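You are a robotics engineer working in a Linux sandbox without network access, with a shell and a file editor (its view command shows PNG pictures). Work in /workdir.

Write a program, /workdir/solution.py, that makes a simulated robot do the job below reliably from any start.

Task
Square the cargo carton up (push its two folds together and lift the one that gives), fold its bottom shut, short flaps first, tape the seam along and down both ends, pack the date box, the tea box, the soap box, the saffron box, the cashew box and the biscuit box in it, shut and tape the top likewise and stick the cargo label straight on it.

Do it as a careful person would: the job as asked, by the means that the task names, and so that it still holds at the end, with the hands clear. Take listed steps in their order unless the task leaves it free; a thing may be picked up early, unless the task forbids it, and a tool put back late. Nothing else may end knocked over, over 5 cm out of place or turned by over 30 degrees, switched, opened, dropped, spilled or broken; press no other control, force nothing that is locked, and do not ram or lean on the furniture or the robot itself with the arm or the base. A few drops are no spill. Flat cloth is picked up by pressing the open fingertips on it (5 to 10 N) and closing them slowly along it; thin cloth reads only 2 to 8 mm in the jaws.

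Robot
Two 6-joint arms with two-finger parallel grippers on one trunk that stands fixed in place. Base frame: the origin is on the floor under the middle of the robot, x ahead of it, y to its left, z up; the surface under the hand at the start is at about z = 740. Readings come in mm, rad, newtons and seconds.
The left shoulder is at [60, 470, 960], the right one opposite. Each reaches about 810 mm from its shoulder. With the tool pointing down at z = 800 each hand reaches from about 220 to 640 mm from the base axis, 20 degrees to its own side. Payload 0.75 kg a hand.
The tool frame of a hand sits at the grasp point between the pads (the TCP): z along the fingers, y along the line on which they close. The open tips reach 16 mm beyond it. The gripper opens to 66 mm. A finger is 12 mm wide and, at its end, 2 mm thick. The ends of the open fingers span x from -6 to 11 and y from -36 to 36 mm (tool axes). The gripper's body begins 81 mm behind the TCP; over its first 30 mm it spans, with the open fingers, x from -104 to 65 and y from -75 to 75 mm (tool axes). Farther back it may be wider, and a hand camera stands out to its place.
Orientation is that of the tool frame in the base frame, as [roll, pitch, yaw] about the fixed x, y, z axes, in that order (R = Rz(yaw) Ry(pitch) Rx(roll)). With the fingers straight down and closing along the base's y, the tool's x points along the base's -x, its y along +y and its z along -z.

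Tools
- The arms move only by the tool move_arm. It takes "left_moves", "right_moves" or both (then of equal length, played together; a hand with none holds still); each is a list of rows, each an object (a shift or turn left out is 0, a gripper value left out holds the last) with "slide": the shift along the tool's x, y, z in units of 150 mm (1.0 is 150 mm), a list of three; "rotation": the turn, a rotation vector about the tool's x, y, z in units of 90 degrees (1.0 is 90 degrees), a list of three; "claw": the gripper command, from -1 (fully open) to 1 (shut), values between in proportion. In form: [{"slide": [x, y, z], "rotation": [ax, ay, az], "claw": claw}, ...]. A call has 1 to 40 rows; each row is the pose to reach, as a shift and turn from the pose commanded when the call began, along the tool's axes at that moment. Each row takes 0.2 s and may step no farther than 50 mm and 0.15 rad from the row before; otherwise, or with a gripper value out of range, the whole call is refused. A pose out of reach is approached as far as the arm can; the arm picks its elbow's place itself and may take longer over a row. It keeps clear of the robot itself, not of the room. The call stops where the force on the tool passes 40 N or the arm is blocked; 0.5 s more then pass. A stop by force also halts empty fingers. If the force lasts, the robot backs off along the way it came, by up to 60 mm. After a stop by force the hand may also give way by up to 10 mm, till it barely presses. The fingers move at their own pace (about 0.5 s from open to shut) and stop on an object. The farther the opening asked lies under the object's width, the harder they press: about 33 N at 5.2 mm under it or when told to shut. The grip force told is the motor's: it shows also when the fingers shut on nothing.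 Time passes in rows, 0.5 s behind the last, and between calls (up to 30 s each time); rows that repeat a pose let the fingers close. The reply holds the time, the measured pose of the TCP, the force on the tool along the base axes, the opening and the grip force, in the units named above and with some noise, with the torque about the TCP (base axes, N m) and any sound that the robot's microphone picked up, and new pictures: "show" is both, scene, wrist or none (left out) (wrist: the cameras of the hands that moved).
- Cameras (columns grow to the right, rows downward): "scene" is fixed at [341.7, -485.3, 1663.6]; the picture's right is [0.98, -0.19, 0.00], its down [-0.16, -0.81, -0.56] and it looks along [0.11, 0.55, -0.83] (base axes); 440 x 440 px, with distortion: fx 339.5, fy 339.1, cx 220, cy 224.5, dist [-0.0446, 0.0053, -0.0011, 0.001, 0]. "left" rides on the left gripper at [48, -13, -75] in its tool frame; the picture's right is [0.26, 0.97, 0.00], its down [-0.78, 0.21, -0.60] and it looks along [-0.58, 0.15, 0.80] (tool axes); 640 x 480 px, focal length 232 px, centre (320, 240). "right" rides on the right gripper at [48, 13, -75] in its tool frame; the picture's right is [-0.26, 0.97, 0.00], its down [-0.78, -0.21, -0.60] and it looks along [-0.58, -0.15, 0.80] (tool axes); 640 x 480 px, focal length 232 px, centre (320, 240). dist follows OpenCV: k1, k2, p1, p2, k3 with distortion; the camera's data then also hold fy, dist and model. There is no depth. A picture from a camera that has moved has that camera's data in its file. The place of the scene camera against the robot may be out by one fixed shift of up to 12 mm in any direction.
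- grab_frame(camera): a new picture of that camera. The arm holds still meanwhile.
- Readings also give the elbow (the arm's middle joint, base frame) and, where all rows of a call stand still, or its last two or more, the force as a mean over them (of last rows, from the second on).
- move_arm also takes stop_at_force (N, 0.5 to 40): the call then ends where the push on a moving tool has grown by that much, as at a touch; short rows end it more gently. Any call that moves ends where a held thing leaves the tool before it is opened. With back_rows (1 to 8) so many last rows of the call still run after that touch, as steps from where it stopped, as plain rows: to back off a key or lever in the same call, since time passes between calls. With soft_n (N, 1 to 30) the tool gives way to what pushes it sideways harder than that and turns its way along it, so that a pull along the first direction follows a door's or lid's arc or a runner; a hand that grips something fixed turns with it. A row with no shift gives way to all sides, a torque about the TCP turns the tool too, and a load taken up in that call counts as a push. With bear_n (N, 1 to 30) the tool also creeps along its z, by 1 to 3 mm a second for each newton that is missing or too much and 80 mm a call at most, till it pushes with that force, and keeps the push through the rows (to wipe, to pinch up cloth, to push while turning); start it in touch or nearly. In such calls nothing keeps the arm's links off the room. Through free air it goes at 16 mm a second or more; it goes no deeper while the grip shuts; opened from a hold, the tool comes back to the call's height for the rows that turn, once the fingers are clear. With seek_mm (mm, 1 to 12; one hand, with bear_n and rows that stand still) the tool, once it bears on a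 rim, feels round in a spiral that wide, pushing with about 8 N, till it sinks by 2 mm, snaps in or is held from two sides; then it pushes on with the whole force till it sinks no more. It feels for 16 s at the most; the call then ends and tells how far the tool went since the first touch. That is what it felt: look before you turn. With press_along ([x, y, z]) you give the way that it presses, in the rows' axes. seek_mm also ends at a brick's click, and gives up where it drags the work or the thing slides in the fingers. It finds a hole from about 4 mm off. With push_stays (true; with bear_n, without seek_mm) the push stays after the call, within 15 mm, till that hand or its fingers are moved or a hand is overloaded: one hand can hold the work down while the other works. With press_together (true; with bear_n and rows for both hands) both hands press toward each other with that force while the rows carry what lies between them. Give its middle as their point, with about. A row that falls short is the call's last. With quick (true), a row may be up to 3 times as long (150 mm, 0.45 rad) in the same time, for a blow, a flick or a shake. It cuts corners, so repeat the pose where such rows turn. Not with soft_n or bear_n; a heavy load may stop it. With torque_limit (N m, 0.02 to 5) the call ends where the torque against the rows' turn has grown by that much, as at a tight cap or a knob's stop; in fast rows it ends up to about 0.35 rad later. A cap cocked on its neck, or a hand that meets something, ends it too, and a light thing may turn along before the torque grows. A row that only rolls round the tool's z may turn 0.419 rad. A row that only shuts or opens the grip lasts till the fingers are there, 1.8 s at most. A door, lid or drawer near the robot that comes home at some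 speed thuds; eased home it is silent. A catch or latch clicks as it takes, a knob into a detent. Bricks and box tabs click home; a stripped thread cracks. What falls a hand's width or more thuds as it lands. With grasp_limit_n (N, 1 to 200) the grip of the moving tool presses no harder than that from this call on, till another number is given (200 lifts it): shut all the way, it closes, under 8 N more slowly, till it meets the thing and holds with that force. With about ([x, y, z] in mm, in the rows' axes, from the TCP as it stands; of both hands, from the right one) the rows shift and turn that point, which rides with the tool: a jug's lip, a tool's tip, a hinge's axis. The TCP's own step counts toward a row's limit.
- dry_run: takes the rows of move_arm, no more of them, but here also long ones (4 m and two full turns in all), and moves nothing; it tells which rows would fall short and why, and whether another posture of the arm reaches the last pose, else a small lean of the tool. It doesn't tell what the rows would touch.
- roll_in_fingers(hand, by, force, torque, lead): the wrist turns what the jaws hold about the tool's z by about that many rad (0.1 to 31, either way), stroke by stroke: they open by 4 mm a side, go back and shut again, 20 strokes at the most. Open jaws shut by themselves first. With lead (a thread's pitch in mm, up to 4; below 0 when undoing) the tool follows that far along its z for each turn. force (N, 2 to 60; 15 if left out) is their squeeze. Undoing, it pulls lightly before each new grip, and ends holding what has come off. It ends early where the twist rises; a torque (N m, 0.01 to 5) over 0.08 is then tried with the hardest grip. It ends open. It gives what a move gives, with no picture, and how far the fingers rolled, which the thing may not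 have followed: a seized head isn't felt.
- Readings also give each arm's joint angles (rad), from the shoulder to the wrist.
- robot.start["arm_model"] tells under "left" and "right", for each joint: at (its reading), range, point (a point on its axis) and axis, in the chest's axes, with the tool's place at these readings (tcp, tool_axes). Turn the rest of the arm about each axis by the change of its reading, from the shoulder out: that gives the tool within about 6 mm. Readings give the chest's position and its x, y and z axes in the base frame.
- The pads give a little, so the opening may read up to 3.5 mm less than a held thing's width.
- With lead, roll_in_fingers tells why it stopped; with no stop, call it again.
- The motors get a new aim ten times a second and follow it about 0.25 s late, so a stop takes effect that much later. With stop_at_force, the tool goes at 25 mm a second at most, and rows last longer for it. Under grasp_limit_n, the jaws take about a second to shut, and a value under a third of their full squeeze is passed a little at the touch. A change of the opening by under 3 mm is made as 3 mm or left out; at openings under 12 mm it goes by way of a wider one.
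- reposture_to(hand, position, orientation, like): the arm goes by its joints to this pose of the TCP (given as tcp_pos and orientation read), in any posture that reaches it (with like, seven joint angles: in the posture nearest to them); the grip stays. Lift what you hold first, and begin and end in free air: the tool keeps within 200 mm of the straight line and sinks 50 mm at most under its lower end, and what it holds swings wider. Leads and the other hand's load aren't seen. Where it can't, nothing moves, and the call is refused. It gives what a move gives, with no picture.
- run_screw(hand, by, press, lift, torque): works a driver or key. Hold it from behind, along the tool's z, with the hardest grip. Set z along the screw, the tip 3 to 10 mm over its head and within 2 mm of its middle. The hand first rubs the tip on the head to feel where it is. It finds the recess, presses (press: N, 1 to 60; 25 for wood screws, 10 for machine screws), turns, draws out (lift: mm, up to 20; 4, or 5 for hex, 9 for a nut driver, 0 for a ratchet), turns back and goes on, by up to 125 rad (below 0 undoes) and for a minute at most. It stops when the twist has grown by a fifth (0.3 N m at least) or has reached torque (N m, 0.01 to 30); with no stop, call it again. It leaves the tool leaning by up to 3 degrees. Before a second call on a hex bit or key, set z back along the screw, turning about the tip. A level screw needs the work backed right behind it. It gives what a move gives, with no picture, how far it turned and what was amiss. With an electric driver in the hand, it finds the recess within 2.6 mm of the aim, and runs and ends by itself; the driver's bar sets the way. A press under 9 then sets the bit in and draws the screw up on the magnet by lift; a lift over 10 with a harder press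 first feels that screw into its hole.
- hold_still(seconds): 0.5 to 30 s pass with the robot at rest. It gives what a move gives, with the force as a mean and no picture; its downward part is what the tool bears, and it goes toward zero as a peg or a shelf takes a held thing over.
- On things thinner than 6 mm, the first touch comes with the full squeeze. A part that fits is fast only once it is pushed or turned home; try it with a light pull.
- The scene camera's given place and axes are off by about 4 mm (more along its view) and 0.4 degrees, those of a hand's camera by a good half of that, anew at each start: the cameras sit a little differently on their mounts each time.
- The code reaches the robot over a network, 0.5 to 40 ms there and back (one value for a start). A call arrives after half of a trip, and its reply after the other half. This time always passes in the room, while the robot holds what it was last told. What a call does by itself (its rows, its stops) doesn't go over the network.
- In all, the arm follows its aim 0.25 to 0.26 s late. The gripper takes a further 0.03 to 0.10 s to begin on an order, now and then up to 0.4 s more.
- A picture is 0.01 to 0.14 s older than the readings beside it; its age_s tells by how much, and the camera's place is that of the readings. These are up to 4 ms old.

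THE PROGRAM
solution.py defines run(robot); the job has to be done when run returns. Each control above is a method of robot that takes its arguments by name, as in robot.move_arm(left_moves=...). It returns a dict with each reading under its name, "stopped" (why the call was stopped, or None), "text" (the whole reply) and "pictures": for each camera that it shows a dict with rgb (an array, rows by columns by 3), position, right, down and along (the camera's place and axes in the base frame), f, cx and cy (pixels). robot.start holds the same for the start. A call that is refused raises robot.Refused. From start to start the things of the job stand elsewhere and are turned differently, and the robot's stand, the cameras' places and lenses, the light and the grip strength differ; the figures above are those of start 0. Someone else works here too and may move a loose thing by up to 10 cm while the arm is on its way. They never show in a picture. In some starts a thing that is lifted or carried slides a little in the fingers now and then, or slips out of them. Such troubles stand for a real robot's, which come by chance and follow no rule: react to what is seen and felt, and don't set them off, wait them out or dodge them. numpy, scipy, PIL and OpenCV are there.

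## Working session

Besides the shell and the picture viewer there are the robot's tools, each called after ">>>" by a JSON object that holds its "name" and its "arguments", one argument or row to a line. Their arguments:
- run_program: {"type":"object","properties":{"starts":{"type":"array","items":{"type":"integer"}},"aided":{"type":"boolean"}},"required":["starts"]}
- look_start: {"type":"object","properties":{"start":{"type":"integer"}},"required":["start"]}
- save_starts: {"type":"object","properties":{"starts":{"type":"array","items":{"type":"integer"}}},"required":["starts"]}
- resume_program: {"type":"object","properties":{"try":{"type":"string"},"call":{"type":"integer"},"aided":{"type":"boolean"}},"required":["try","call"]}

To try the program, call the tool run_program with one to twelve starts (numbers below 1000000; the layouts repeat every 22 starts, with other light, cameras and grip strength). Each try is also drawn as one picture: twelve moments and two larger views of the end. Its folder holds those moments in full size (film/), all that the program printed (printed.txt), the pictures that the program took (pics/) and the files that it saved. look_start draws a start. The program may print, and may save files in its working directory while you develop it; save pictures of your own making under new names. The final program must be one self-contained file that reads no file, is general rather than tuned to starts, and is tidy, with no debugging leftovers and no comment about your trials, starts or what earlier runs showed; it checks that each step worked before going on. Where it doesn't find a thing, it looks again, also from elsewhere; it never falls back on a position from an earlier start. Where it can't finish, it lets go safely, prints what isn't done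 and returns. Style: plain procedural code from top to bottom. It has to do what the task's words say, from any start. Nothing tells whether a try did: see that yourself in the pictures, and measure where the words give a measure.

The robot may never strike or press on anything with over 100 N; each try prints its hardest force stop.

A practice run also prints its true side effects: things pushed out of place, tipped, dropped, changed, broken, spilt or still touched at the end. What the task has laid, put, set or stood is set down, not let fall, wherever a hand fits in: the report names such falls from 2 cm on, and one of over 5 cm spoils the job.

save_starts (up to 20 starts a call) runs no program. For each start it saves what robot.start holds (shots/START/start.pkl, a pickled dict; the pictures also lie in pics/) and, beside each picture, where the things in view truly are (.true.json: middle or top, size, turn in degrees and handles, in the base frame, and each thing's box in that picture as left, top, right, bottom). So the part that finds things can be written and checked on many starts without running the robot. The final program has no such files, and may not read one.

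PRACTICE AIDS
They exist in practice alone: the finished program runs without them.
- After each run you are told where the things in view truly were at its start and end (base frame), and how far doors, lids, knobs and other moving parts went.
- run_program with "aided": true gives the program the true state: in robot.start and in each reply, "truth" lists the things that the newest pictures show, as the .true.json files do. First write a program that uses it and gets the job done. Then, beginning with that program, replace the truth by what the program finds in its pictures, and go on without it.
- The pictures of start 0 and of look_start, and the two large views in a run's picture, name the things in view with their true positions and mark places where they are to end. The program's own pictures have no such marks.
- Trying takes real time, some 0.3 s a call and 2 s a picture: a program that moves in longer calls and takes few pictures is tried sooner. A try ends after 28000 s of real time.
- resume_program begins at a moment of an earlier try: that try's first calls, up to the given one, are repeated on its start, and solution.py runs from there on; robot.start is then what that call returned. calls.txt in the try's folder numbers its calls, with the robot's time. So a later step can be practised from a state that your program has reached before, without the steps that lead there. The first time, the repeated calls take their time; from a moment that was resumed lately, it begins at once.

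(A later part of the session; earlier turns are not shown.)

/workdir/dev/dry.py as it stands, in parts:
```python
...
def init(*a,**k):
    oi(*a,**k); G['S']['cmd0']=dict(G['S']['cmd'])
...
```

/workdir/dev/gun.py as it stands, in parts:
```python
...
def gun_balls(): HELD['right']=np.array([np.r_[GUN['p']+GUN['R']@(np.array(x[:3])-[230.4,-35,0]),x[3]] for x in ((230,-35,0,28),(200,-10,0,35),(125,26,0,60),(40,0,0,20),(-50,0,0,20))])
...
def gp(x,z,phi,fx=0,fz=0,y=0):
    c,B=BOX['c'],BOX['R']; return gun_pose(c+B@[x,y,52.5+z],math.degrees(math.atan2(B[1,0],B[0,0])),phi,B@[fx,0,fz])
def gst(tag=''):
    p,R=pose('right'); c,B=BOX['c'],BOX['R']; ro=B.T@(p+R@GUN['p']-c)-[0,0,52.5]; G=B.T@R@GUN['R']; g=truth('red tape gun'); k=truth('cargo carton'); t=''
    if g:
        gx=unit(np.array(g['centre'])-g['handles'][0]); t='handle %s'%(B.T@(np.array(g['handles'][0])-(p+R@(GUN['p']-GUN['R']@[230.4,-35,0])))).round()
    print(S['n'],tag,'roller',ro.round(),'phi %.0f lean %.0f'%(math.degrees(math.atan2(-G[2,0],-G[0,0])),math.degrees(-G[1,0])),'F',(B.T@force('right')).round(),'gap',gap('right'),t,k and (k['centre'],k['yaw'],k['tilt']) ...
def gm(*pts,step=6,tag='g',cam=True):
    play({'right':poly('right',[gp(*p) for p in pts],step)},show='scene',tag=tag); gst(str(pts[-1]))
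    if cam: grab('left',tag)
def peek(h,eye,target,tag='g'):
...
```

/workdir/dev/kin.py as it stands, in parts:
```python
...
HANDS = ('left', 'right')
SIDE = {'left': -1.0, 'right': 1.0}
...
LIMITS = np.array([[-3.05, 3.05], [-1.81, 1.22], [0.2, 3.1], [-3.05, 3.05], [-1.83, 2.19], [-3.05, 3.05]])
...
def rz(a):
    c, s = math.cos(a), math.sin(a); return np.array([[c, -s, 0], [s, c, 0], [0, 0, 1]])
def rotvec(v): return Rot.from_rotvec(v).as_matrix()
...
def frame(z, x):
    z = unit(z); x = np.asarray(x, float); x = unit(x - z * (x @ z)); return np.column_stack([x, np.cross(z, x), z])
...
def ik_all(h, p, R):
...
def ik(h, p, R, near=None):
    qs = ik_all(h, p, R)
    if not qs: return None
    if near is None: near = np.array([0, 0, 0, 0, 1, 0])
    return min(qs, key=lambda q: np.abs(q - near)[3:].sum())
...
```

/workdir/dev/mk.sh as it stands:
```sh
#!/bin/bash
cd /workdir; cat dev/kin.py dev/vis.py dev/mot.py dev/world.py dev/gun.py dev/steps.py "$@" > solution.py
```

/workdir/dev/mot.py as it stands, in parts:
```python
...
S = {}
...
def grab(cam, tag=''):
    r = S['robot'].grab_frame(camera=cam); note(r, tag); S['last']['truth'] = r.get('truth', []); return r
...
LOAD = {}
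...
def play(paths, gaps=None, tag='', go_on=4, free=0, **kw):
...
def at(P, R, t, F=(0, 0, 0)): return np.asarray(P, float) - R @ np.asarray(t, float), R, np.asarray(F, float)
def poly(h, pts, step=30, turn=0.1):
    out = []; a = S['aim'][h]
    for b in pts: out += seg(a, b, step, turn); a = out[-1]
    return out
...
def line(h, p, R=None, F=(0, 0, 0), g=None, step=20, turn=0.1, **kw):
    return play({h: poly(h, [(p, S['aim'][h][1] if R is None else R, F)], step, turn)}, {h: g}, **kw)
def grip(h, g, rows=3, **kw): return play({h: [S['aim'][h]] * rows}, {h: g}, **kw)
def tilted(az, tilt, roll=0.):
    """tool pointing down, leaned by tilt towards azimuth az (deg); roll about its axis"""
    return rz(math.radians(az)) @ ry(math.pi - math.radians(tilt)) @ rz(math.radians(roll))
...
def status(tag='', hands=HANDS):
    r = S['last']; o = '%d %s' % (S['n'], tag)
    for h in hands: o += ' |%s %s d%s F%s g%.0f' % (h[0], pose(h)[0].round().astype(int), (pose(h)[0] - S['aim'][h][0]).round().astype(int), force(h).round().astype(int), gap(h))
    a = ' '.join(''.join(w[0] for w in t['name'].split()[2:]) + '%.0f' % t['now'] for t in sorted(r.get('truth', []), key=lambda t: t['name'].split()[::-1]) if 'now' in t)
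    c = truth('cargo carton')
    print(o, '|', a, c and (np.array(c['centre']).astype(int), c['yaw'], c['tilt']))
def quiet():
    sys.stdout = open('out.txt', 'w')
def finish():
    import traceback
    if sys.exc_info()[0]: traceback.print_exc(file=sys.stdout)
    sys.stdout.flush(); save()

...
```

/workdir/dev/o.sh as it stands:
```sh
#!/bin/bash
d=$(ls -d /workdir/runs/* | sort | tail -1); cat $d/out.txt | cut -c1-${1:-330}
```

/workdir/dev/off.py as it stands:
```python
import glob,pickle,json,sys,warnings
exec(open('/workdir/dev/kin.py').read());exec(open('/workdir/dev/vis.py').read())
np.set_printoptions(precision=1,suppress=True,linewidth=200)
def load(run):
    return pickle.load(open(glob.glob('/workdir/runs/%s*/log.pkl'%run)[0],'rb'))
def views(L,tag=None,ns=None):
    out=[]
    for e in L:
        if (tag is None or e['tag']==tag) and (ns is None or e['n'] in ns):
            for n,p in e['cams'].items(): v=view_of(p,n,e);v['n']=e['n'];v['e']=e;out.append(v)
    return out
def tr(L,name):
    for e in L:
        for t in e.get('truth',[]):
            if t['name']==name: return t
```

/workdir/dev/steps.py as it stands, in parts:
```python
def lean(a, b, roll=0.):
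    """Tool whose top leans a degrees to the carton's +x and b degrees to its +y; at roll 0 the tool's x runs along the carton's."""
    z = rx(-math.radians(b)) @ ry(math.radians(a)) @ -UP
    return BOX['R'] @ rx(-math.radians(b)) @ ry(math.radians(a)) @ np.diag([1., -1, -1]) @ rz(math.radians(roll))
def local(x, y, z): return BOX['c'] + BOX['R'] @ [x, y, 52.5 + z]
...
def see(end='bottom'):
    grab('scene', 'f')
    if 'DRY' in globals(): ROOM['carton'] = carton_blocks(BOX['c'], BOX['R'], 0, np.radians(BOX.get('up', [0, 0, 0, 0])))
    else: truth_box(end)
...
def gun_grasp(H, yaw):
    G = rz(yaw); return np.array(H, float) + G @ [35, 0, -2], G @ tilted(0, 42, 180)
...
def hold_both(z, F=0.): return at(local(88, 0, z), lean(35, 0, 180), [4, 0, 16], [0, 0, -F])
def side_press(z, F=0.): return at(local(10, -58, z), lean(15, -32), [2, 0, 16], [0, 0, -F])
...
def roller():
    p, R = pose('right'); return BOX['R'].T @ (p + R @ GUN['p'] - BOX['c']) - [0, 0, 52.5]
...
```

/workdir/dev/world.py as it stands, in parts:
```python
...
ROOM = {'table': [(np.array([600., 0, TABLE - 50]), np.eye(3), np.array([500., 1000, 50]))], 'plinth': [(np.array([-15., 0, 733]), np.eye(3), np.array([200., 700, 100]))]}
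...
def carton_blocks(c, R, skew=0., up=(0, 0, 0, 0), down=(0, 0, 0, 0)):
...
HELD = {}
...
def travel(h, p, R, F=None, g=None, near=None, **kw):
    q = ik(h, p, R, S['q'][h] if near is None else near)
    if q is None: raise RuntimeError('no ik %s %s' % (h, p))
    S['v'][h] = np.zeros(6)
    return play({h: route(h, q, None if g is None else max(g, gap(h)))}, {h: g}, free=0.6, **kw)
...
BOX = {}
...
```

```bash
cd /workdir/dev; ./o.sh 150 | head -20
```

```text
carton [398.8 -37.7 876. ] -214.0 1.9
92  |l [ 316   19 1014] d[1 1 0] F[0 0 1] g66 |r [ 531 -448  933] d[ -4   0 -14] F[-1  0 -5] g22 | bbf53 fbf53 lbf89 rbf89 ltf-0 bw92 lw88 (array([ 34
93 far roller [-161.   -3.   38.] phi 79 lean 2 F [ 2. -0. -6.] gap 21.7 handle [-1. -2.  0.] ([348.0, -108.0, 876.0], -34.0, 90) lbf89 fbf53 bbf53 rb
94 held |l [315  21 941] d[-1  3  2] F[-5  3 30] g66 |r [ 527 -130 1164] d[-3 -1 17] F[ 2  0 -5] g22 | bbf90 fbf90 lbf90 ltf-0 bw92 lw88 (array([ 346,
95 (-165, -10, 78) roller [-168.    1.  -12.] phi 78 lean -0 F [-2. -7. -2.] gap 21.7 handle [-1. -2.  2.] ([346.0, -111.0, 876.0], -34.0, 90) lbf90 b
96 (-165, 25, 78) roller [-169.    1.   24.] phi 78 lean 0 F [ 1.  6. -9.] gap 21.7 handle [-1. -2.  2.] ([346.0, -111.0, 876.0], -34.0, 90) lbf90 bbf
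97 (-155, 25, 78) roller [-159.    2.   24.] phi 78 lean -0 F [-2. -8. -1.] gap 21.7 handle [-1. -2.  1.] ([346.0, -111.0, 876.0], -34.0, 90) lbf90 bb
98 (-165, -10, 78) roller [-167.    1.  -11.] phi 78 lean -0 F [-2. -7. -1.] gap 21.7 handle [-0. -2.  1.] ([346.0, -111.0, 876.0], -34.0, 90) lbf90 b
99 (-160, -55, 80) roller [-162.    0.  -55.] phi 80 lean 0 F [-3. -5. -3.] gap 21.7 handle [-0. -1.  1.] ([346.0, -111.0, 876.0], -34.0, 90) lbf90 bb
100 (-150, -55, 80) roller [-153.    2.  -57.] phi 80 lean -0 F [-3. -7. -2.] gap 21.7 handle [-1. -1.  1.] ([346.0, -111.0, 876.0], -34.0, 90) lbf90 
101 (-135.5, -55, 80, 8) roller [-129.    2.  -57.] phi 80 lean -0 F [-6. -5. -4.] gap 21.7 handle [ 1. -1.  0.] ([346.0, -111.0, 876.0], -34.0, 90) l
102 g !! None ['heard: rip, rip']
102 (np.float64(-129.1966187768048), -5, 78, 8) roller [-127.    1.   -5.] phi 77 lean 0 F [-2.  6. -7.] gap 21.7 handle [ 1. -1.  0.] ([346.0, -110.0
```

```bash
cd /workdir/dev; cat >> steps.py <<'E'
def put_gun(H, yaw):
    p, R = gun_grasp(H, yaw)
    travel('right', p + [0, 0, 120], R); line('right', p + [0, 0, 45], step=12, show='both', tag='g'); gst(); LOAD.pop('right'); HELD.pop('right')
    line('right', p + [0, 0, 4], step=5, show='both', tag='g'); gst(); grip('right', 44, 4)
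    play({'right': poly('right', [(p - R[:, 2] * 20 + [0, 0, 25], R), (p - R[:, 2] * 40 + [0, 0, 90], R)], 10)}, show='both', tag='g'); gst()
E
cat > e38.py <<'E'
def run(robot):
    init(robot,('066',102)); quiet()
    try:
        BOX.update(c=np.array([398.8,-37.7,876.]),R=rz(math.radians(146)),sk=0.,up=[90]*4); gun_balls(); ROOM['carton'] = carton_blocks(BOX['c'], BOX['R'], 0, np.radians([90]*4))
        ROOM['feeder']=[(np.array([320,-290,778.]),rz(math.radians(-11)),np.array([90,60,38.]))]
        x=-129
        gm((x, 2, 78, 8), (x, 12, 78, 4), (x+3, 22, 78, 0), (x+13, 22, 78), step=4, cam=False)
        gm((x+14, 14, 78), (x+14, 14, 78, 0, -9), cam=False); z=roller()[2]
        gm((15, z, 80, 0, -9), cam=False)
        p, R, F = S['aim']['left']; play({'left': poly('left', [hold_both(3), hold_both(20), (local(150, -60, 70), R)], 10)})
        see(); travel('left', *at(local(-10, -130, 60), lean(15, -32), [2, 0, 16]), g=0); status()
        gm((108, z, 76, 0, -9), cam=False); gm((112, z-2, 38, 0, -8), cam=False); z=roller()[2]
        play({'left': poly('left', [side_press(30), side_press(0), side_press(0, 20)], 10)}, show='both', tag='g'); status('side')
        gm((123.5, z, 38, 0, -8), (130, z-2, 38, 0, -4), (138, z-6, 38, 0, -1), step=3, cam=False)
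        gm((140, -4, 38, 0, 0), (135.5, -8, 38, -9, 0), step=3, cam=False); x=roller()[0]
        gm((x, -30, 38, -9, 0), step=4, cam=False); gm((x, -52, 38, -9, 0), step=4, cam=False)
        for phi in (44, 50): gm((x + max(0, phi - 47) / 2, -52, phi, -6, 0), cam=False)
        gm((165, -55, 60), (175, -20, 75), cam=False)
        play({'left': poly('left', [side_press(2), side_press(30), (local(20, -130, 70), lean(15, -32))], 10)})
        travel('right', *gp(-100, 80, 75, 0, 0, 250)); gst('away')
        peek('left', local(235, -60, 70), local(100, 0, -10)); travel('left', [350,400,1050], tilted(0,0)); grab('scene','g')
        put_gun([533,-483,769.],math.radians(88)); peek('right', local(-240, 60, 90), local(-120, 0, -10))
    finally: finish()
E
./mk.sh dev/e38.py;  python3 dry.py 18 2>&1 | grep -v roller | cut -c1-150 | tail -12
```

```text
(no output)
```

>>> {"name": "resume_program", "arguments": {
  "try": "066_start18",
  "call": 102,
  "aided": true
}}

```text
start 18: the program crashed; ended at 260 s after 7 calls; force stops 0; side effects: parcel left is still touched; parcel gun is still touched; picture: runs/067_start18/film.png
truly, at the start (base frame, mm): cargo carton middle [383.0, 102.0, 742.0], turned -86.0 degrees; date box middle [331.0, 334.0, 758.0], turned 96.0 degrees; cargo carton inside top [339.0, 99.0, 828.0], turned -86.0 degrees; tea box middle [611.0, 442.0, 760.0], turned 66.0 degrees; soap box middle [308.0, 450.0, 755.0], turned -153.0 degrees; saffron box middle [509.0, 342.0, 751.0], turned -74.0 degrees; cashew box middle [619.0, 307.0, 759.0], turned 99.0 degrees; biscuit box middle [452.0, 475.0, 757.0], turned -20.0 degrees; cargo label middle [292.0, -286.0, 815.0], turned -101.0 degrees; cargo carton back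 bottom flap middle [300.0, -74.0, 752.0], turned to 0.0 degrees (shut 90.0, open 0.0); cargo carton back wall middle [394.0, -68.0, 752.0], turned to 178.0 degrees (shut 90.0, open 0.0); cargo carton front bottom flap middle [289.0, 96.0, 742.0], turned to 0.0 degrees (shut 90.0, open 0.0); cargo carton left bottom flap middle [291.0, 131.0, 749.0], turned to 0.0 degrees (shut 90.0, open 0.0); cargo carton left wall middle [381.0, 137.0, 749.0], turned to 2.0 degrees (shut 90.0, open 0.0); cargo carton back top flap middle [488.0, -62.0, 752.0], turned to 0.0 degrees (shut 90.0, open 0.0); cargo carton front top flap middle [477.0, 108.0, 742.0], turned to 0.0 degrees (shut 90.0, open 0.0)
truly, at the end (base frame, mm): cargo carton middle [259.0, -17.0, 926.0], turned -19.0 degrees; date box middle [331.0, 334.0, 758.0], turned 96.0 degrees; cargo carton inside top [270.0, 73.0, 961.0], turned -19.0 degrees; tea box middle [611.0, 442.0, 760.0], turned 66.0 degrees; soap box middle [308.0, 450.0, 755.0], turned -153.0 degrees; saffron box middle [509.0, 342.0, 751.0], turned -74.0 degrees; cashew box middle [619.0, 307.0, 759.0], turned 99.0 degrees; biscuit box middle [452.0, 475.0, 757.0], turned -20.0 degrees; cargo label middle [290.0, -285.0, 815.0], turned -99.0 degrees; red tape gun middle [367.0, -2.0, 1105.0], turned -44.0 degrees; cargo carton right bottom flap middle [333.0, 51.0, 997.0], turned to 89.7 degrees (shut 90.0, open 0.0); cargo carton right wall middle [389.0, 31.0, 975.0], turned to 92.1 degrees (shut 90.0, open 0.0); cargo carton back wall middle [313.0, 148.0, 914.0], turned to 87.9 degrees (shut 90.0, open 0.0); cargo carton back bottom flap middle [277.0, 117.0, 962.0], turned to 89.9 degrees (shut 90.0, open 0.0); cargo carton front bottom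 flap middle [253.0, 33.0, 969.0], turned to 89.9 degrees (shut 90.0, open 0.0); cargo carton back top flap middle [352.0, 130.0, 831.0], turned to -0.7 degrees (shut 90.0, open 0.0)
truly, parts that move: cargo carton back bottom flap turns from 90 (shut) to 0 (open) degrees: 0 at the start, 0 to 90.3 on the way, 89.9 at the end; cargo carton back wall turns from 90 (shut) to 0 (open) degrees: 178 at the start, 87.9 to 178 on the way, 87.9 at the end; cargo carton front bottom flap turns from 90 (shut) to 0 (open) degrees: 0 at the start, 0 to 90.3 on the way, 89.9 at the end; cargo carton left bottom flap turns from 90 (shut) to 0 (open) degrees: 0 at the start, 0 to 90 on the way, 89.7 at the end; cargo carton left wall turns from 90 (shut) to 0 (open) degrees: 2 at the start, 2 to 92.1 on the way, 92.1 at the end; cargo carton back top flap turns from 90 (shut) to 0 (open) degrees: 0 at the start, -0.8 to 0 on the way, -0.7 at the end; cargo carton front top flap turns from 90 (shut) to 0 (open) degrees: 0 at the start, 0 to 0 on the way, 0 at the end; cargo carton right bottom flap turns from 90 (shut) to 0 (open) degrees: 88.8 at the start, 88.8 to 90 on the way, 89.7 at the end
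Traceback (most recent call last):
  File "solution.py", line 634, in run
    gm((108, z, 76, 0, -9), cam=False); gm((112, z-2, 38, 0, -8), cam=False); z=roller()[2]
                                        ~~^^^^^^^^^^^^^^^^^^^^^^^^^^^^^^^^^^
  File "solution.py", line 491, in gm
    play({'right':poly('right',[gp(*p) for p in pts],step)},show='scene',tag=tag); gst(str(pts[-1]))
    ~~~~^^^^^^^^^^^^^^^^^^^^^^^^^^^^^^^^^^^^^^^^^^^^^^^^^^^^^^^^^^^^^^^^^^^^^^^^^
  File "solution.py", line 251, in play
    if q is None: raise RuntimeError('UNREACHABLE %s %s %d %s' % (h, tag, i, aim[0]))
                  ^^^^^^^^^^^^^^^^^^^^^^^^^^^^^^^^^^^^^^^^^^^^^^^^^^^^^^^^^^^^^^^^^^^
RuntimeError: UNREACHABLE right g 31 [ 165.1  116.7 1097.3]
```

```bash
cd /workdir/dev; ./o.sh 170 | head -40; python3 up.py - 4 scene 390,-30,930 420
```

```text
103 (-116, 22, 78) roller [-121.    1.   20.] phi 78 lean -0 F [-3. -8. -1.] gap 21.7 handle [-0. -1.  1.] ([347.0, -110.0, 876.0], -34.0, 90) lbf90 bbf90 fbf90 ltf-0
104 g !! None ['heard: rip']
104 (-115, 14, 78, 0, -9) roller [-130.   12.   -0.] phi 77 lean -2 F [-3. -0. -2.] gap 21.7 handle [ 0. -1.  0.] ([347.0, -110.0, 876.0], -34.0, 90) lbf90 bbf90 fbf90 lt
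105 (15, np.float64(-0.02215107454412646), 80, 0, -9) roller [-90.  21. -13.] phi 73 lean -4 F [-17.  -6.  -1.] gap 28.0 handle [ 6. -1. -4.] ([341.0, -113.0, 877.0], -34
carton [317.   22.9 885. ] 149.0 -2.1
108  |l [ 395  139 1010] d[ 0  2 -1] F[-4  2 -1] g0 |r [ 397  -46 1107] d[ 11 -14 -15] F[ 5  0 -3] g23 | bbf90 fbf90 lbf90 rbf90 btf-1 bw88 lw92 (array([275, -52, 885]), 
109 g !! stopped in row 35 (right hand): the arm was blocked; the commanded pose is now the measured one ['heard: snap']
109 (108, np.float64(-0.02215107454412646), 76, 0, -9) roller [-50. -18.  21.] phi 66 lean -1 F [-9. -3. -1.] gap 28.0 handle [  0.   4. -12.] ([259.0, -17.0, 926.0], -19
Traceback (most recent call last):
  File "solution.py", line 634, in run
    gm((108, z, 76, 0, -9), cam=False); gm((112, z-2, 38, 0, -8), cam=False); z=roller()[2]
                                        ~~^^^^^^^^^^^^^^^^^^^^^^^^^^^^^^^^^^
  File "solution.py", line 491, in gm
    play({'right':poly('right',[gp(*p) for p in pts],step)},show='scene',tag=tag); gst(str(pts[-1]))
    ~~~~^^^^^^^^^^^^^^^^^^^^^^^^^^^^^^^^^^^^^^^^^^^^^^^^^^^^^^^^^^^^^^^^^^^^^^^^^
  File "solution.py", line 251, in play
    if q is None: raise RuntimeError('UNREACHABLE %s %s %d %s' % (h, tag, i, aim[0]))
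                  ^^^^^^^^^^^^^^^^^^^^^^^^^^^^^^^^^^^^^^^^^^^^^^^^^^^^^^^^^^^^^^^^^^^
RuntimeError: UNREACHABLE right g 31 [ 165.1  116.7 1097.3]
/workdir/runs/067_start18 5 (1500, 600)
```

```bash
cd /workdir/dev; python3 - <<'E'
s=open('e38.py').read()
s=s.replace("(x+13, 22, 78), step=4","(x+26, 22, 78), step=4").replace("gm((x+14, 14, 78), (x+14, 14, 78, 0, -9), cam=False); z=roller()[2]","gm((x+27, 14, 78), (x+27, 14, 78, 0, -9), cam=False); z=roller()[2]; assert z>7")
open('e38.py','w').write(s)
E
./mk.sh dev/e38.py
```

```text
(no output)
```

>>> {"name": "resume_program", "arguments": {
  "try": "066_start18",
  "call": 102,
  "aided": true
}}

```text
start 18: the program ran to its end; ended at 320 s after 29 calls; force stops 0; side effects: none; picture: runs/068_start18/film.png
truly, at the start (base frame, mm): cargo carton middle [383.0, 102.0, 742.0], turned -86.0 degrees; date box middle [331.0, 334.0, 758.0], turned 96.0 degrees; cargo carton inside top [339.0, 99.0, 828.0], turned -86.0 degrees; tea box middle [611.0, 442.0, 760.0], turned 66.0 degrees; soap box middle [308.0, 450.0, 755.0], turned -153.0 degrees; saffron box middle [509.0, 342.0, 751.0], turned -74.0 degrees; cashew box middle [619.0, 307.0, 759.0], turned 99.0 degrees; biscuit box middle [452.0, 475.0, 757.0], turned -20.0 degrees; cargo label middle [292.0, -286.0, 815.0], turned -101.0 degrees; cargo carton back bottom flap middle [300.0, -74.0, 752.0], turned to 0.0 degrees (shut 90.0, open 0.0); cargo carton back wall middle [394.0, -68.0, 752.0], turned to 178.0 degrees (shut 90.0, open 0.0); cargo carton front bottom flap middle [289.0, 96.0, 742.0], turned to 0.0 degrees (shut 90.0, open 0.0); cargo carton left bottom flap middle [291.0, 131.0, 749.0], turned to 0.0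 degrees (shut 90.0, open 0.0); cargo carton left wall middle [381.0, 137.0, 749.0], turned to 2.0 degrees (shut 90.0, open 0.0); cargo carton back top flap middle [488.0, -62.0, 752.0], turned to 0.0 degrees (shut 90.0, open 0.0); cargo carton front top flap middle [477.0, 108.0, 742.0], turned to 0.0 degrees (shut 90.0, open 0.0)
truly, at the end (base frame, mm): cargo carton middle [341.0, -103.0, 876.0], turned -34.0 degrees; date box middle [331.0, 334.0, 758.0], turned 96.0 degrees; cargo carton inside top [389.0, -31.0, 921.0], turned -34.0 degrees; tea box middle [611.0, 442.0, 760.0], turned 66.0 degrees; soap box middle [308.0, 450.0, 755.0], turned -153.0 degrees; saffron box middle [509.0, 342.0, 751.0], turned -74.0 degrees; cashew box middle [619.0, 307.0, 759.0], turned 99.0 degrees; biscuit box middle [452.0, 475.0, 757.0], turned -20.0 degrees; cargo label middle [290.0, -285.0, 815.0], turned -99.0 degrees; cargo carton right wall middle [493.0, -100.0, 876.0], turned to 87.8 degrees (shut 90.0, open 0.0); cargo carton right bottom flap middle [458.0, -75.0, 923.0], turned to 90.0 degrees (shut 90.0, open 0.0); cargo carton front bottom flap middle [365.0, -67.0, 927.0], turned to 90.3 degrees (shut 90.0, open 0.0); cargo carton right top flap middle [493.0, -100.0, 787.0], turned to -0.0 degrees (shut 90.0, open 0.0); cargo carton back bottom flap middle [418.0, 2.0, 927.0], turned to 90.3 degrees (shut 90.0, open 0.0); cargo carton back wall middle [442.0, 38.0, 876.0], turned to 92.2 degrees (shut 90.0, open 0.0); red tape gun middle [525.0, -395.0, 769.0], turned 88.0 degrees
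truly, parts that move: cargo carton back bottom flap turns from 90 (shut) to 0 (open) degrees: 0 at the start, 0 to 90.3 on the way, 90.3 at the end; cargo carton back wall turns from 90 (shut) to 0 (open) degrees: 178 at the start, 92.2 to 178 on the way, 92.2 at the end; cargo carton front bottom flap turns from 90 (shut) to 0 (open) degrees: 0 at the start, 0 to 90.3 on the way, 90.3 at the end; cargo carton left bottom flap turns from 90 (shut) to 0 (open) degrees: 0 at the start, 0 to 90 on the way, 90 at the end; cargo carton left wall turns from 90 (shut) to 0 (open) degrees: 2 at the start, 2 to 87.8 on the way, 87.8 at the end; cargo carton back top flap turns from 90 (shut) to 0 (open) degrees: 0 at the start, -0.7 to 0.5 on the way, 0.5 at the end; cargo carton front top flap turns from 90 (shut) to 0 (open) degrees: 0 at the start, 0 to 1.4 on the way, 1.4 at the end; cargo carton left top flap turns from 90 (shut) to 0 (open) degrees: -0 at the start, -0 to -0 on the way, -0 at the end
```

```bash
cd /workdir/dev; ./o.sh 170 | head -40; python3 up.py - 5 scene 390,-30,930 420
```

```text
103 (-103, 22, 78) roller [-106.    1.   20.] phi 78 lean 0 F [-2. -8. -1.] gap 21.7 handle [-0. -1.  0.] ([347.0, -110.0, 876.0], -34.0, 90) lbf90 bbf90 fbf90 ltf-0
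104 g !! None ['heard: rip']
104 (-102, 14, 78, 0, -9) roller [-107.    1.   15.] phi 78 lean 0 F [-1. -3. 10.] gap 21.7 handle [-0. -0.  1.] ([347.0, -110.0, 876.0], -34.0, 90) lbf90 bbf90 fbf90 ltf
105 g !! None ['heard: rip, rip, rip']
105 (15, np.float64(15.163823298812531), 80, 0, -9) roller [ 3.  5. 15.] phi 79 lean -0 F [-1. -4.  7.] gap 21.7 handle [-0.  0.  1.] ([347.0, -110.0, 876.0], -34.0, 90) 
carton [398.2 -40.  876. ] -214.0 2.2
108  |l [ 481   70 1002] d[-1  0  0] F[-6  3 -2] g0 |r [ 389  -39 1138] d[ 3 -7  0] F[2 0 4] g22 | bbf90 fbf90 lbf90 rbf90 btf-1 bw92 (array([ 347, -110,  876]), -34.0, 9
109 g !! None ['heard: rip, rip, rip']
109 (108, np.float64(15.163823298812531), 76, 0, -9) roller [96.  3. 15.] phi 75 lean -0 F [-4.  3.  3.] gap 21.7 handle [-0.  2.  1.] ([348.0, -109.0, 876.0], -34.0, 90)
110 (112, np.float64(13.163823298812531), 38, 0, -8) roller [102.   4.   8.] phi 37 lean -1 F [-2.  3. -1.] gap 21.7 handle [ 2.  4. -1.] ([348.0, -108.0, 876.0], -34.0, 
111 side |l [427  23 941] d[ 1  1 -1] F[ 5 -4 20] g0 |r [ 201   88 1078] d[ 3 -4 -9] F[ 1 -4 -1] g22 | bbf90 fbf90 lbf90 rbf90 ltf-0 bw92 lw88 None
112 g !! None ['heard: rip']
112 (138, np.float64(1.5748740140010113), 38, 0, -1) roller [128.   1.   7.] phi 37 lean -0 F [-4.  4. -2.] gap 21.7 handle [ 2.  4. -0.] None bbf90 lbf90 rbf90 fbf90 ltf
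113 g !! None ['heard: rip']
113 (135.5, -8, 38, -9, 0) roller [93. -0.  8.] phi 37 lean -2 F [ 5. -6.  1.] gap 21.7 handle [ 2.  3. -0.] None bbf90 lbf90 rbf90 fbf90 ltf-0
114 g !! None ['heard: rip, rip']
114 (np.float64(93.06903762899772), -30, 38, -9, 0) roller [49. -2. -0.] phi 35 lean -1 F [ 4. -5.  6.] gap 22.8 handle [ 4.  2. -3.] None bbf90 lbf90 rbf90 fbf90 ltf-0
115 (np.float64(93.06903762899772), -52, 38, -9, 0) roller [42. -9. -7.] phi 33 lean -0 F [ 4. -2. 15.] gap 23.8 handle [ 5.  2. -5.] None bbf90 lbf90 rbf90 fbf90 ltf-0
116 g !! None ['heard: rip']
116 (np.float64(93.06903762899772), -52, 44, -6, 0) roller [ 44. -10.  -5.] phi 40 lean 0 F [ 1. -3. 12.] gap 23.8 handle [ 5.  1. -4.] None bbf90 lbf90 rbf90 fbf90 ltf-0
117 (np.float64(94.56903762899772), -52, 50, -6, 0) roller [ 45. -11.  -3.] phi 46 lean 1 F [ 2. -3. 13.] gap 24.1 handle [ 6.  1. -4.] None bbf90 lbf90 rbf90 fbf90 ltf-0
118 g !! None ['heard: rip']
118 (175, -20, 75) roller [160.  -9.   4.] phi 74 lean 3 F [-2.  1.  4.] gap 26.2 handle [ 8. -3. -0.] None bbf90 lbf90 rbf90 fbf90 ltf-0
120  !! None ['heard: snap']
120 away roller [-103.  250.   81.] phi 75 lean 0 F [-0. -3. -2.] gap 21.7 handle [-5. -5.  1.] None bbf90 lbf90 rbf90 fbf90 ltf-0
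126  roller [-274.   89. -159.] phi 158 lean 48 F [ 0. -1. -3.] gap 21.7 handle [-4. -8.  4.] ([341.0, -103.0, 876.0], -34.0, 90) lbf90 bbf90 fbf90
127  roller [-274.   89. -202.] phi 157 lean 48 F [ 4.  2. -0.] gap 21.7 handle [-5. -6. -6.] ([341.0, -103.0, 876.0], -34.0, 90) lbf90 bbf90
129  roller [-286.  110.  -87.] phi 158 lean 47 F [ 1. -0. -2.] gap 43.8 handle [   9.  -26. -123.] ([341.0, -103.0, 876.0], -34.0, 90) rtf-0 lbf90 bbf90
/workdir/runs/068_start18 18 (1500, 960)
```

```bash
cd /workdir/dev; python3 up.py - 2 right 490,-100,915 260 131,132,133
```

```text
/workdir/runs/068_start18 1 (960, 384)
```

View /workdir/v.png

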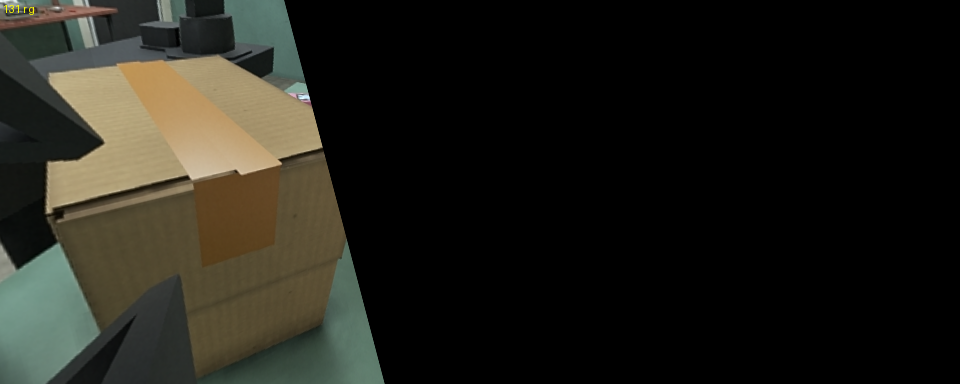

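```bash
cd /workdir/dev; cat > e39.py <<'E'
def run(robot):
    init(robot,('068',111)); quiet()
    try:
        BOX.update(c=np.array([398.2,-39,876.]),R=rz(math.radians(146)),sk=0.,up=[90]*4); gun_balls(); ROOM['carton'] = carton_blocks(BOX['c'], BOX['R'], 0, np.radians([90]*4))
        ROOM['feeder']=[(np.array([320,-290,778.]),rz(math.radians(-11)),np.array([90,60,38.]))]
        gm((118, 11, 38, 4, -7), step=3, cam=False)
        gm((122, 14, 38, 4, 0), (144, 12, 39, 3, 0), step=4, cam=False)
        gm((145, -8, 39, 2, 0), step=4, cam=False); assert roller()[2]<-3
        gm((135.5, -8, 38, 0, 0), (135.5, -8, 38, -9, 0), step=3, cam=False); x=roller()[0]; assert x>125
        gm((x, -30, 38, -9, -3), step=4, cam=False); gm((x, -52, 38, -9, -3), step=4, cam=False)
        for phi in (44, 50): gm((x + max(0, phi - 47) / 2, -52, phi, -6, 0), cam=False)
        gm((165, -55, 60), (175, -20, 75), cam=False)
        play({'left': poly('left', [side_press(2), side_press(30), (local(20, -130, 70), lean(15, -32))], 10)})
        travel('right', *gp(-100, 80, 75, 0, 0, 250)); gst('away')
        peek('left', local(235, -60, 70), local(100, 0, -10)); travel('left', [350,400,1050], tilted(0,0)); grab('scene','g')
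        put_gun([533,-483,769.],math.radians(88))
    finally: finish()
E
./mk.sh dev/e39.py;  python3 dry.py 18 2>&1 | grep -v roller | cut -c1-150 | tail -12
```

```text
(no output)
```

>>> {"name": "resume_program", "arguments": {
  "try": "068_start18",
  "call": 111,
  "aided": true
}}

```text
start 18: the program ran to its end; ended at 318 s after 20 calls; force stops 0; side effects: none; picture: runs/069_start18/film.png
truly, at the start (base frame, mm): cargo carton middle [383.0, 102.0, 742.0], turned -86.0 degrees; date box middle [331.0, 334.0, 758.0], turned 96.0 degrees; cargo carton inside top [339.0, 99.0, 828.0], turned -86.0 degrees; tea box middle [611.0, 442.0, 760.0], turned 66.0 degrees; soap box middle [308.0, 450.0, 755.0], turned -153.0 degrees; saffron box middle [509.0, 342.0, 751.0], turned -74.0 degrees; cashew box middle [619.0, 307.0, 759.0], turned 99.0 degrees; biscuit box middle [452.0, 475.0, 757.0], turned -20.0 degrees; cargo label middle [292.0, -286.0, 815.0], turned -101.0 degrees; cargo carton back bottom flap middle [300.0, -74.0, 752.0], turned to 0.0 degrees (shut 90.0, open 0.0); cargo carton back wall middle [394.0, -68.0, 752.0], turned to 178.0 degrees (shut 90.0, open 0.0); cargo carton front bottom flap middle [289.0, 96.0, 742.0], turned to 0.0 degrees (shut 90.0, open 0.0); cargo carton left bottom flap middle [291.0, 131.0, 749.0], turned to 0.0 degrees (shut 90.0, open 0.0); cargo carton left wall middle [381.0, 137.0, 749.0], turned to 2.0 degrees (shut 90.0, open 0.0); cargo carton back top flap middle [488.0, -62.0, 752.0], turned to 0.0 degrees (shut 90.0, open 0.0); cargo carton front top flap middle [477.0, 108.0, 742.0], turned to 0.0 degrees (shut 90.0, open 0.0)
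truly, at the end (base frame, mm): cargo carton middle [348.0, -108.0, 876.0], turned -34.0 degrees; date box middle [331.0, 334.0, 758.0], turned 96.0 degrees; cargo carton inside top [396.0, -36.0, 921.0], turned -34.0 degrees; tea box middle [611.0, 442.0, 760.0], turned 66.0 degrees; soap box middle [308.0, 450.0, 755.0], turned -153.0 degrees; saffron box middle [509.0, 342.0, 751.0], turned -74.0 degrees; cashew box middle [619.0, 307.0, 759.0], turned 99.0 degrees; biscuit box middle [452.0, 475.0, 757.0], turned -20.0 degrees; cargo label middle [290.0, -285.0, 815.0], turned -99.0 degrees; red tape gun middle [525.0, -391.0, 769.0], turned 88.0 degrees; label feeder middle [315.0, -289.0, 777.0], turned -99.0 degrees; cargo carton right top flap middle [500.0, -105.0, 787.0], turned to -0.0 degrees (shut 90.0, open 0.0); cargo carton left wall middle [297.0, 30.0, 876.0], turned to 87.8 degrees (shut 90.0, open 0.0); cargo carton left bottom flap middle [333.0, 5.0, 923.0], turned to 90.0 degrees (shut 90.0, open 0.0); cargo carton back wall middle [449.0, 33.0, 876.0], turned to 92.2 degrees (shut 90.0, open 0.0); cargo carton front top flap middle [349.0, -107.0, 783.0], turned to 1.6 degrees (shut 90.0, open 0.0)
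truly, parts that move: cargo carton back bottom flap turns from 90 (shut) to 0 (open) degrees: 0 at the start, 0 to 90.3 on the way, 90.3 at the end; cargo carton back wall turns from 90 (shut) to 0 (open) degrees: 178 at the start, 92.2 to 178 on the way, 92.2 at the end; cargo carton front bottom flap turns from 90 (shut) to 0 (open) degrees: 0 at the start, 0 to 90.3 on the way, 90.2 at the end; cargo carton left bottom flap turns from 90 (shut) to 0 (open) degrees: 0 at the start, 0 to 90 on the way, 90 at the end; cargo carton left wall turns from 90 (shut) to 0 (open) degrees: 2 at the start, 2 to 87.8 on the way, 87.8 at the end; cargo carton back top flap turns from 90 (shut) to 0 (open) degrees: 0 at the start, -0.7 to 0.8 on the way, 0.8 at the end; cargo carton front top flap turns from 90 (shut) to 0 (open) degrees: 0 at the start, 0 to 1.6 on the way, 1.6 at the end; cargo carton left top flap turns from 90 (shut) to 0 (open) degrees: -0 at the start, -0 to -0 on the way, -0 at the end
```

```bash
cd /workdir/dev; ./o.sh 170 | head -40; python3 up.py - 5 scene,left 320,10,920 320 112,113,114,115,116,117,118,119,120,121,122,123,124,125,126,127
```

```text
112 g !! None ['heard: rip']
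112 (118, 11, 38, 4, -7) roller [122.   5.   8.] phi 37 lean 1 F [-5.  6. -1.] gap 21.7 handle [ 2.  4. -1.] None bbf90 lbf90 rbf90 fbf90 ltf-0
113 (144, 12, 39, 3, 0) roller [151.   4.   9.] phi 39 lean 1 F [-6.  6. -6.] gap 21.7 handle [0. 5. 1.] None bbf90 lbf90 rbf90 fbf90 ltf-0
114 (145, -8, 39, 2, 0) roller [152.   3. -12.] phi 39 lean 1 F [ 7. -7. -2.] gap 21.7 handle [0. 5. 1.] None bbf90 lbf90 rbf90 fbf90 ltf-0
115 g !! None ['heard: rip']
115 (135.5, -8, 38, -9, 0) roller [125.   5.  -9.] phi 38 lean -1 F [12. -6. -3.] gap 23.1 handle [-4.  3.  4.] None bbf90 lbf90 rbf90 fbf90 ltf-0
116 g !! None ['heard: rip']
116 (np.float64(125.04398019524464), -30, 38, -9, -3) roller [125.   6. -40.] phi 39 lean -1 F [12. -6. -3.] gap 23.1 handle [-4.  3.  4.] None bbf90 lbf90 rbf90 fbf90 lt
117 (np.float64(125.04398019524464), -52, 38, -9, -3) roller [125.   6. -61.] phi 40 lean -1 F [12. -4. -1.] gap 23.1 handle [-4.  3.  4.] None bbf90 lbf90 rbf90 fbf90 lt
118 (np.float64(125.04398019524464), -52, 44, -6, 0) roller [125.   3. -51.] phi 44 lean 0 F [10. -5. -2.] gap 23.1 handle [-4.  2.  4.] None bbf90 lbf90 rbf90 fbf90 ltf-
119 (np.float64(126.54398019524464), -52, 50, -6, 0) roller [129.   2. -49.] phi 51 lean 0 F [11. -7. -1.] gap 23.1 handle [-5.  2.  3.] None bbf90 lbf90 rbf90 fbf90 ltf-
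120 (175, -20, 75) roller [172.   2. -26.] phi 74 lean -0 F [ 0. -1. -7.] gap 22.0 handle [-3.  3. -0.] None bbf90 lbf90 rbf90 fbf90 ltf-0
122  !! None ['heard: snap']
122 away roller [-103.  250.   80.] phi 75 lean -0 F [-0. -2. -2.] gap 21.7 handle [-6. -2. -1.] None bbf90 lbf90 rbf90 fbf90 ltf-0
128  roller [-274.   89. -161.] phi 157 lean 48 F [ 1.  0. -3.] gap 21.7 handle [-2. -9.  3.] ([348.0, -108.0, 876.0], -34.0, 90) lbf90 bbf90 fbf90
129  roller [-275.   89. -201.] phi 157 lean 48 F [2. 3. 2.] gap 21.7 handle [-3. -8. -8.] ([348.0, -108.0, 876.0], -34.0, 90) lbf90 bbf90 fbf90
131  roller [-286.  110.  -84.] phi 158 lean 47 F [-0. -0. -1.] gap 43.8 handle [  10.  -29. -125.] ([348.0, -108.0, 876.0], -34.0, 90) rtf-0 lbf90 ftf2
/workdir/runs/069_start18 11 (1500, 720)
```

View /workdir/v.png

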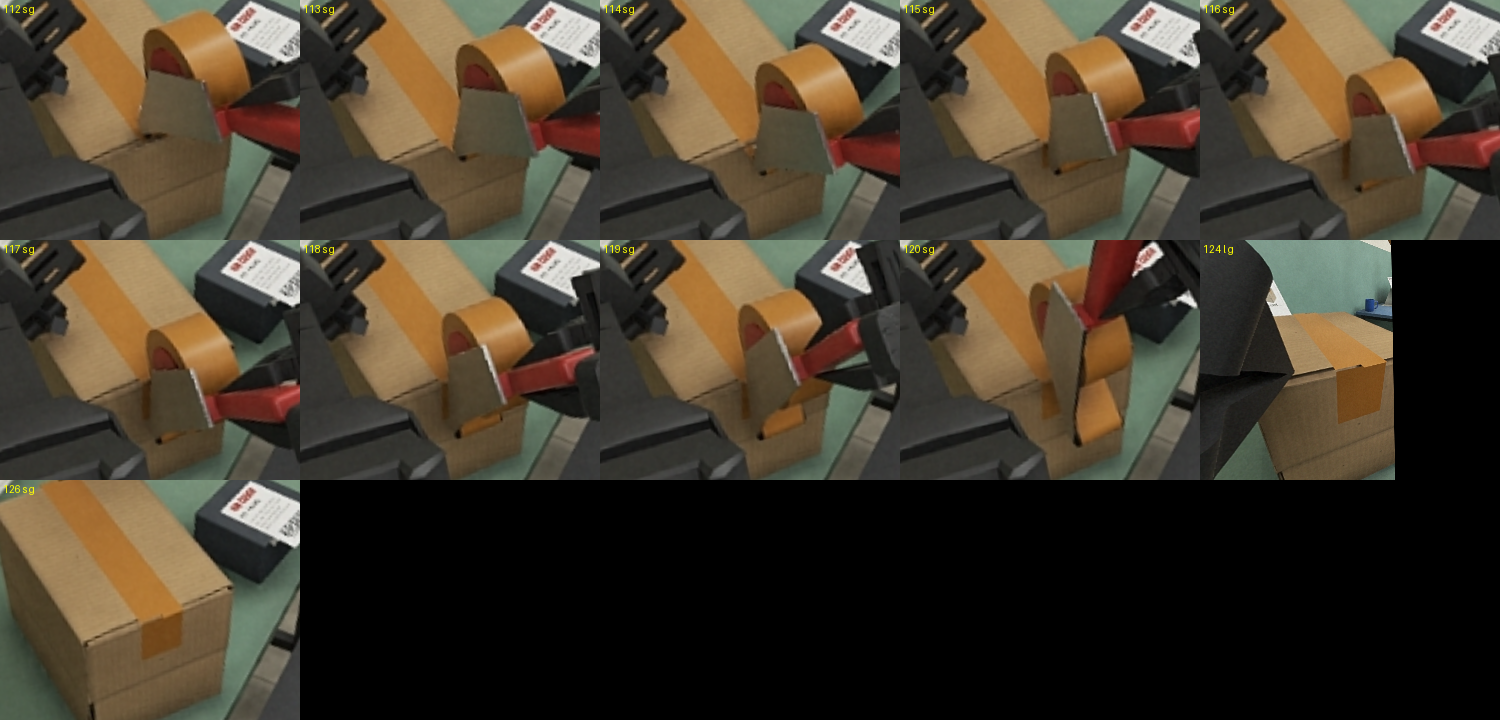

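```bash
cd /workdir
cd dev; cat > t4.py <<'E'
exec(open('/workdir/dev/off.py').read())
UP=np.array([0,0,1.])
def vee(h,c,u,al,up,b0=45,b1=35):
    z0=u*SIDE[h]; k=math.cos(math.radians(al)); p=math.radians(b0 if k>0 else b1)*k*abs(k)
    R=rotvec(u*math.radians(al))@rotvec(np.cross(UP,z0)*p)@frame(z0,UP*up)
    return c-z0*123-R@[2,0,16],R
for t,c in ((146,[398,-39]),(152,[398,-35])):
  u=rz(math.radians(t-29))[:,0]
  for h in HANDS:
    for sg in (1,-1):
      for up in (1,-1):
        for q in ik_all(h,*vee(h,np.r_[c,846],u,0,up)):
            Q=[q]
            path=[(z,0) for z in (870,900,930)]+[(930,a) for a in range(5,181,5)]+[(z,180) for z in (900,870,840,820)]
            for z,a in path:
                q=ik(h,*vee(h,np.r_[c,z],u,a*sg,up),Q[-1])
                if q is None: break
                Q.append(q)
            Q=np.degrees(Q); ok=len(Q)==len(path)+1 and np.abs(np.diff(Q,axis=0)).max()<25
            if ok: print(t,h,sg,up,Q[0].round(),Q[-1].round(),'min',Q.min(0).round(),'max',Q.max(0).round(),'step',np.abs(np.diff(Q,axis=0)).max().round())
E
python3 t4.py
```

```text
146 right 1 -1 [  22.   40.   80.   48.   72. -115.] [19. 47. 79. 57. 76. 55.] min [  14.   32.   52.   45.   72. -115.] max [ 22.  55.  93.  84. 108.  67.] step 7.0
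146 right -1 1 [22. 41. 80. 48. 72. 64.] [  19.   47.   79.   57.   76. -124.] min [  14.   27.   58.   46.   67. -124.] max [ 22.  53.  96.  84. 105.  73.] step 9.0
152 right 1 -1 [  23.   46.   69.   45.   79. -115.] [20. 53. 67. 54. 82. 58.] min [  15.   37.   27.   44.   79. -115.] max [ 23.  67.  82.  82. 117.  69.] step 7.0
152 right -1 1 [23. 46. 69. 45. 79. 65.] [  20.   52.   68.   54.   82. -122.] min [  15.   33.   38.   44.   73. -122.] max [ 23.  63.  86.  82. 113.  73.] step 8.0
```

```bash
cd /workdir/dev; cat >> t4.py <<'E'
print()
for t,c in ((146,[398,-39]),(152,[398,-35])):
  u=rz(math.radians(t-29))[:,0]; h='left'
  for z,a in ((846,0),(930,0),(930,45),(930,90),(930,135),(930,180),(820,180)):
    p,R=vee(h,np.r_[c,z],u,a,1); L0=LIMITS.copy(); LIMITS[:,0]-=1; LIMITS[:,1]+=1
    print(t,z,a,(p-R[:,2]*HAND).round(),np.degrees(ik_all(h,p,R)).round().tolist()); LIMITS[:]=L0
E
python3 t4.py | tail -15
```

```text
146 846 0 [272. 208. 997.] [[51.0, 17.0, 123.0, 120.0, 10.0, 51.0], [51.0, 17.0, 123.0, -60.0, -10.0, -129.0]]
146 930 0 [ 272.  208. 1081.] [[51.0, 6.0, 119.0, 38.0, 14.0, 134.0], [51.0, 6.0, 119.0, -142.0, -14.0, -46.0]]
146 930 45 [302. 275. 987.] [[39.0, 16.0, 129.0, 125.0, 50.0, 76.0], [39.0, 16.0, 129.0, -55.0, -50.0, -104.0]]
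146 930 90 [242. 262. 930.] [[49.0, 23.0, 137.0, 165.0, 71.0, 95.0], [49.0, 23.0, 137.0, -15.0, -71.0, -85.0]]
146 930 135 [207. 232. 977.] [[58.0, 14.0, 136.0, -170.0, 48.0, 128.0], [58.0, 14.0, 136.0, 10.0, -48.0, -52.0]]
146 930 180 [ 262.  227. 1055.] [[50.0, 6.0, 125.0, 117.0, 12.0, -125.0], [50.0, 6.0, 125.0, -63.0, -12.0, 55.0]]
146 820 180 [262. 227. 945.] [[50.0, 24.0, 128.0, 157.0, 28.0, -167.0], [50.0, 24.0, 128.0, -23.0, -28.0, 13.0]]
152 846 0 [247. 197. 997.] [[56.0, 17.0, 125.0, 170.0, 6.0, 9.0], [56.0, 17.0, 125.0, -10.0, -6.0, -171.0]]
152 930 0 [ 247.  197. 1081.] [[56.0, 5.0, 120.0, 6.0, 10.0, 173.0], [56.0, 5.0, 120.0, -174.0, -10.0, -7.0]]
152 930 45 [270. 267. 987.] [[44.0, 13.0, 133.0, 140.0, 47.0, 69.0], [44.0, 13.0, 133.0, -40.0, -47.0, -111.0]]
152 930 90 [212. 248. 930.] [[56.0, 23.0, 138.0, 179.0, 71.0, 90.0], [56.0, 23.0, 138.0, -1.0, -71.0, -90.0]]
152 930 135 [180. 214. 977.] [[65.0, 14.0, 136.0, -153.0, 50.0, 120.0], [65.0, 14.0, 136.0, 27.0, -50.0, -60.0]]
152 930 180 [ 235.  215. 1055.] [[55.0, 5.0, 127.0, 169.0, 7.0, -170.0], [55.0, 5.0, 127.0, -11.0, -7.0, 10.0]]
152 820 180 [235. 215. 945.] [[55.0, 23.0, 130.0, 177.0, 28.0, -178.0], [55.0, 23.0, 130.0, -3.0, -28.0, 2.0]]
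```

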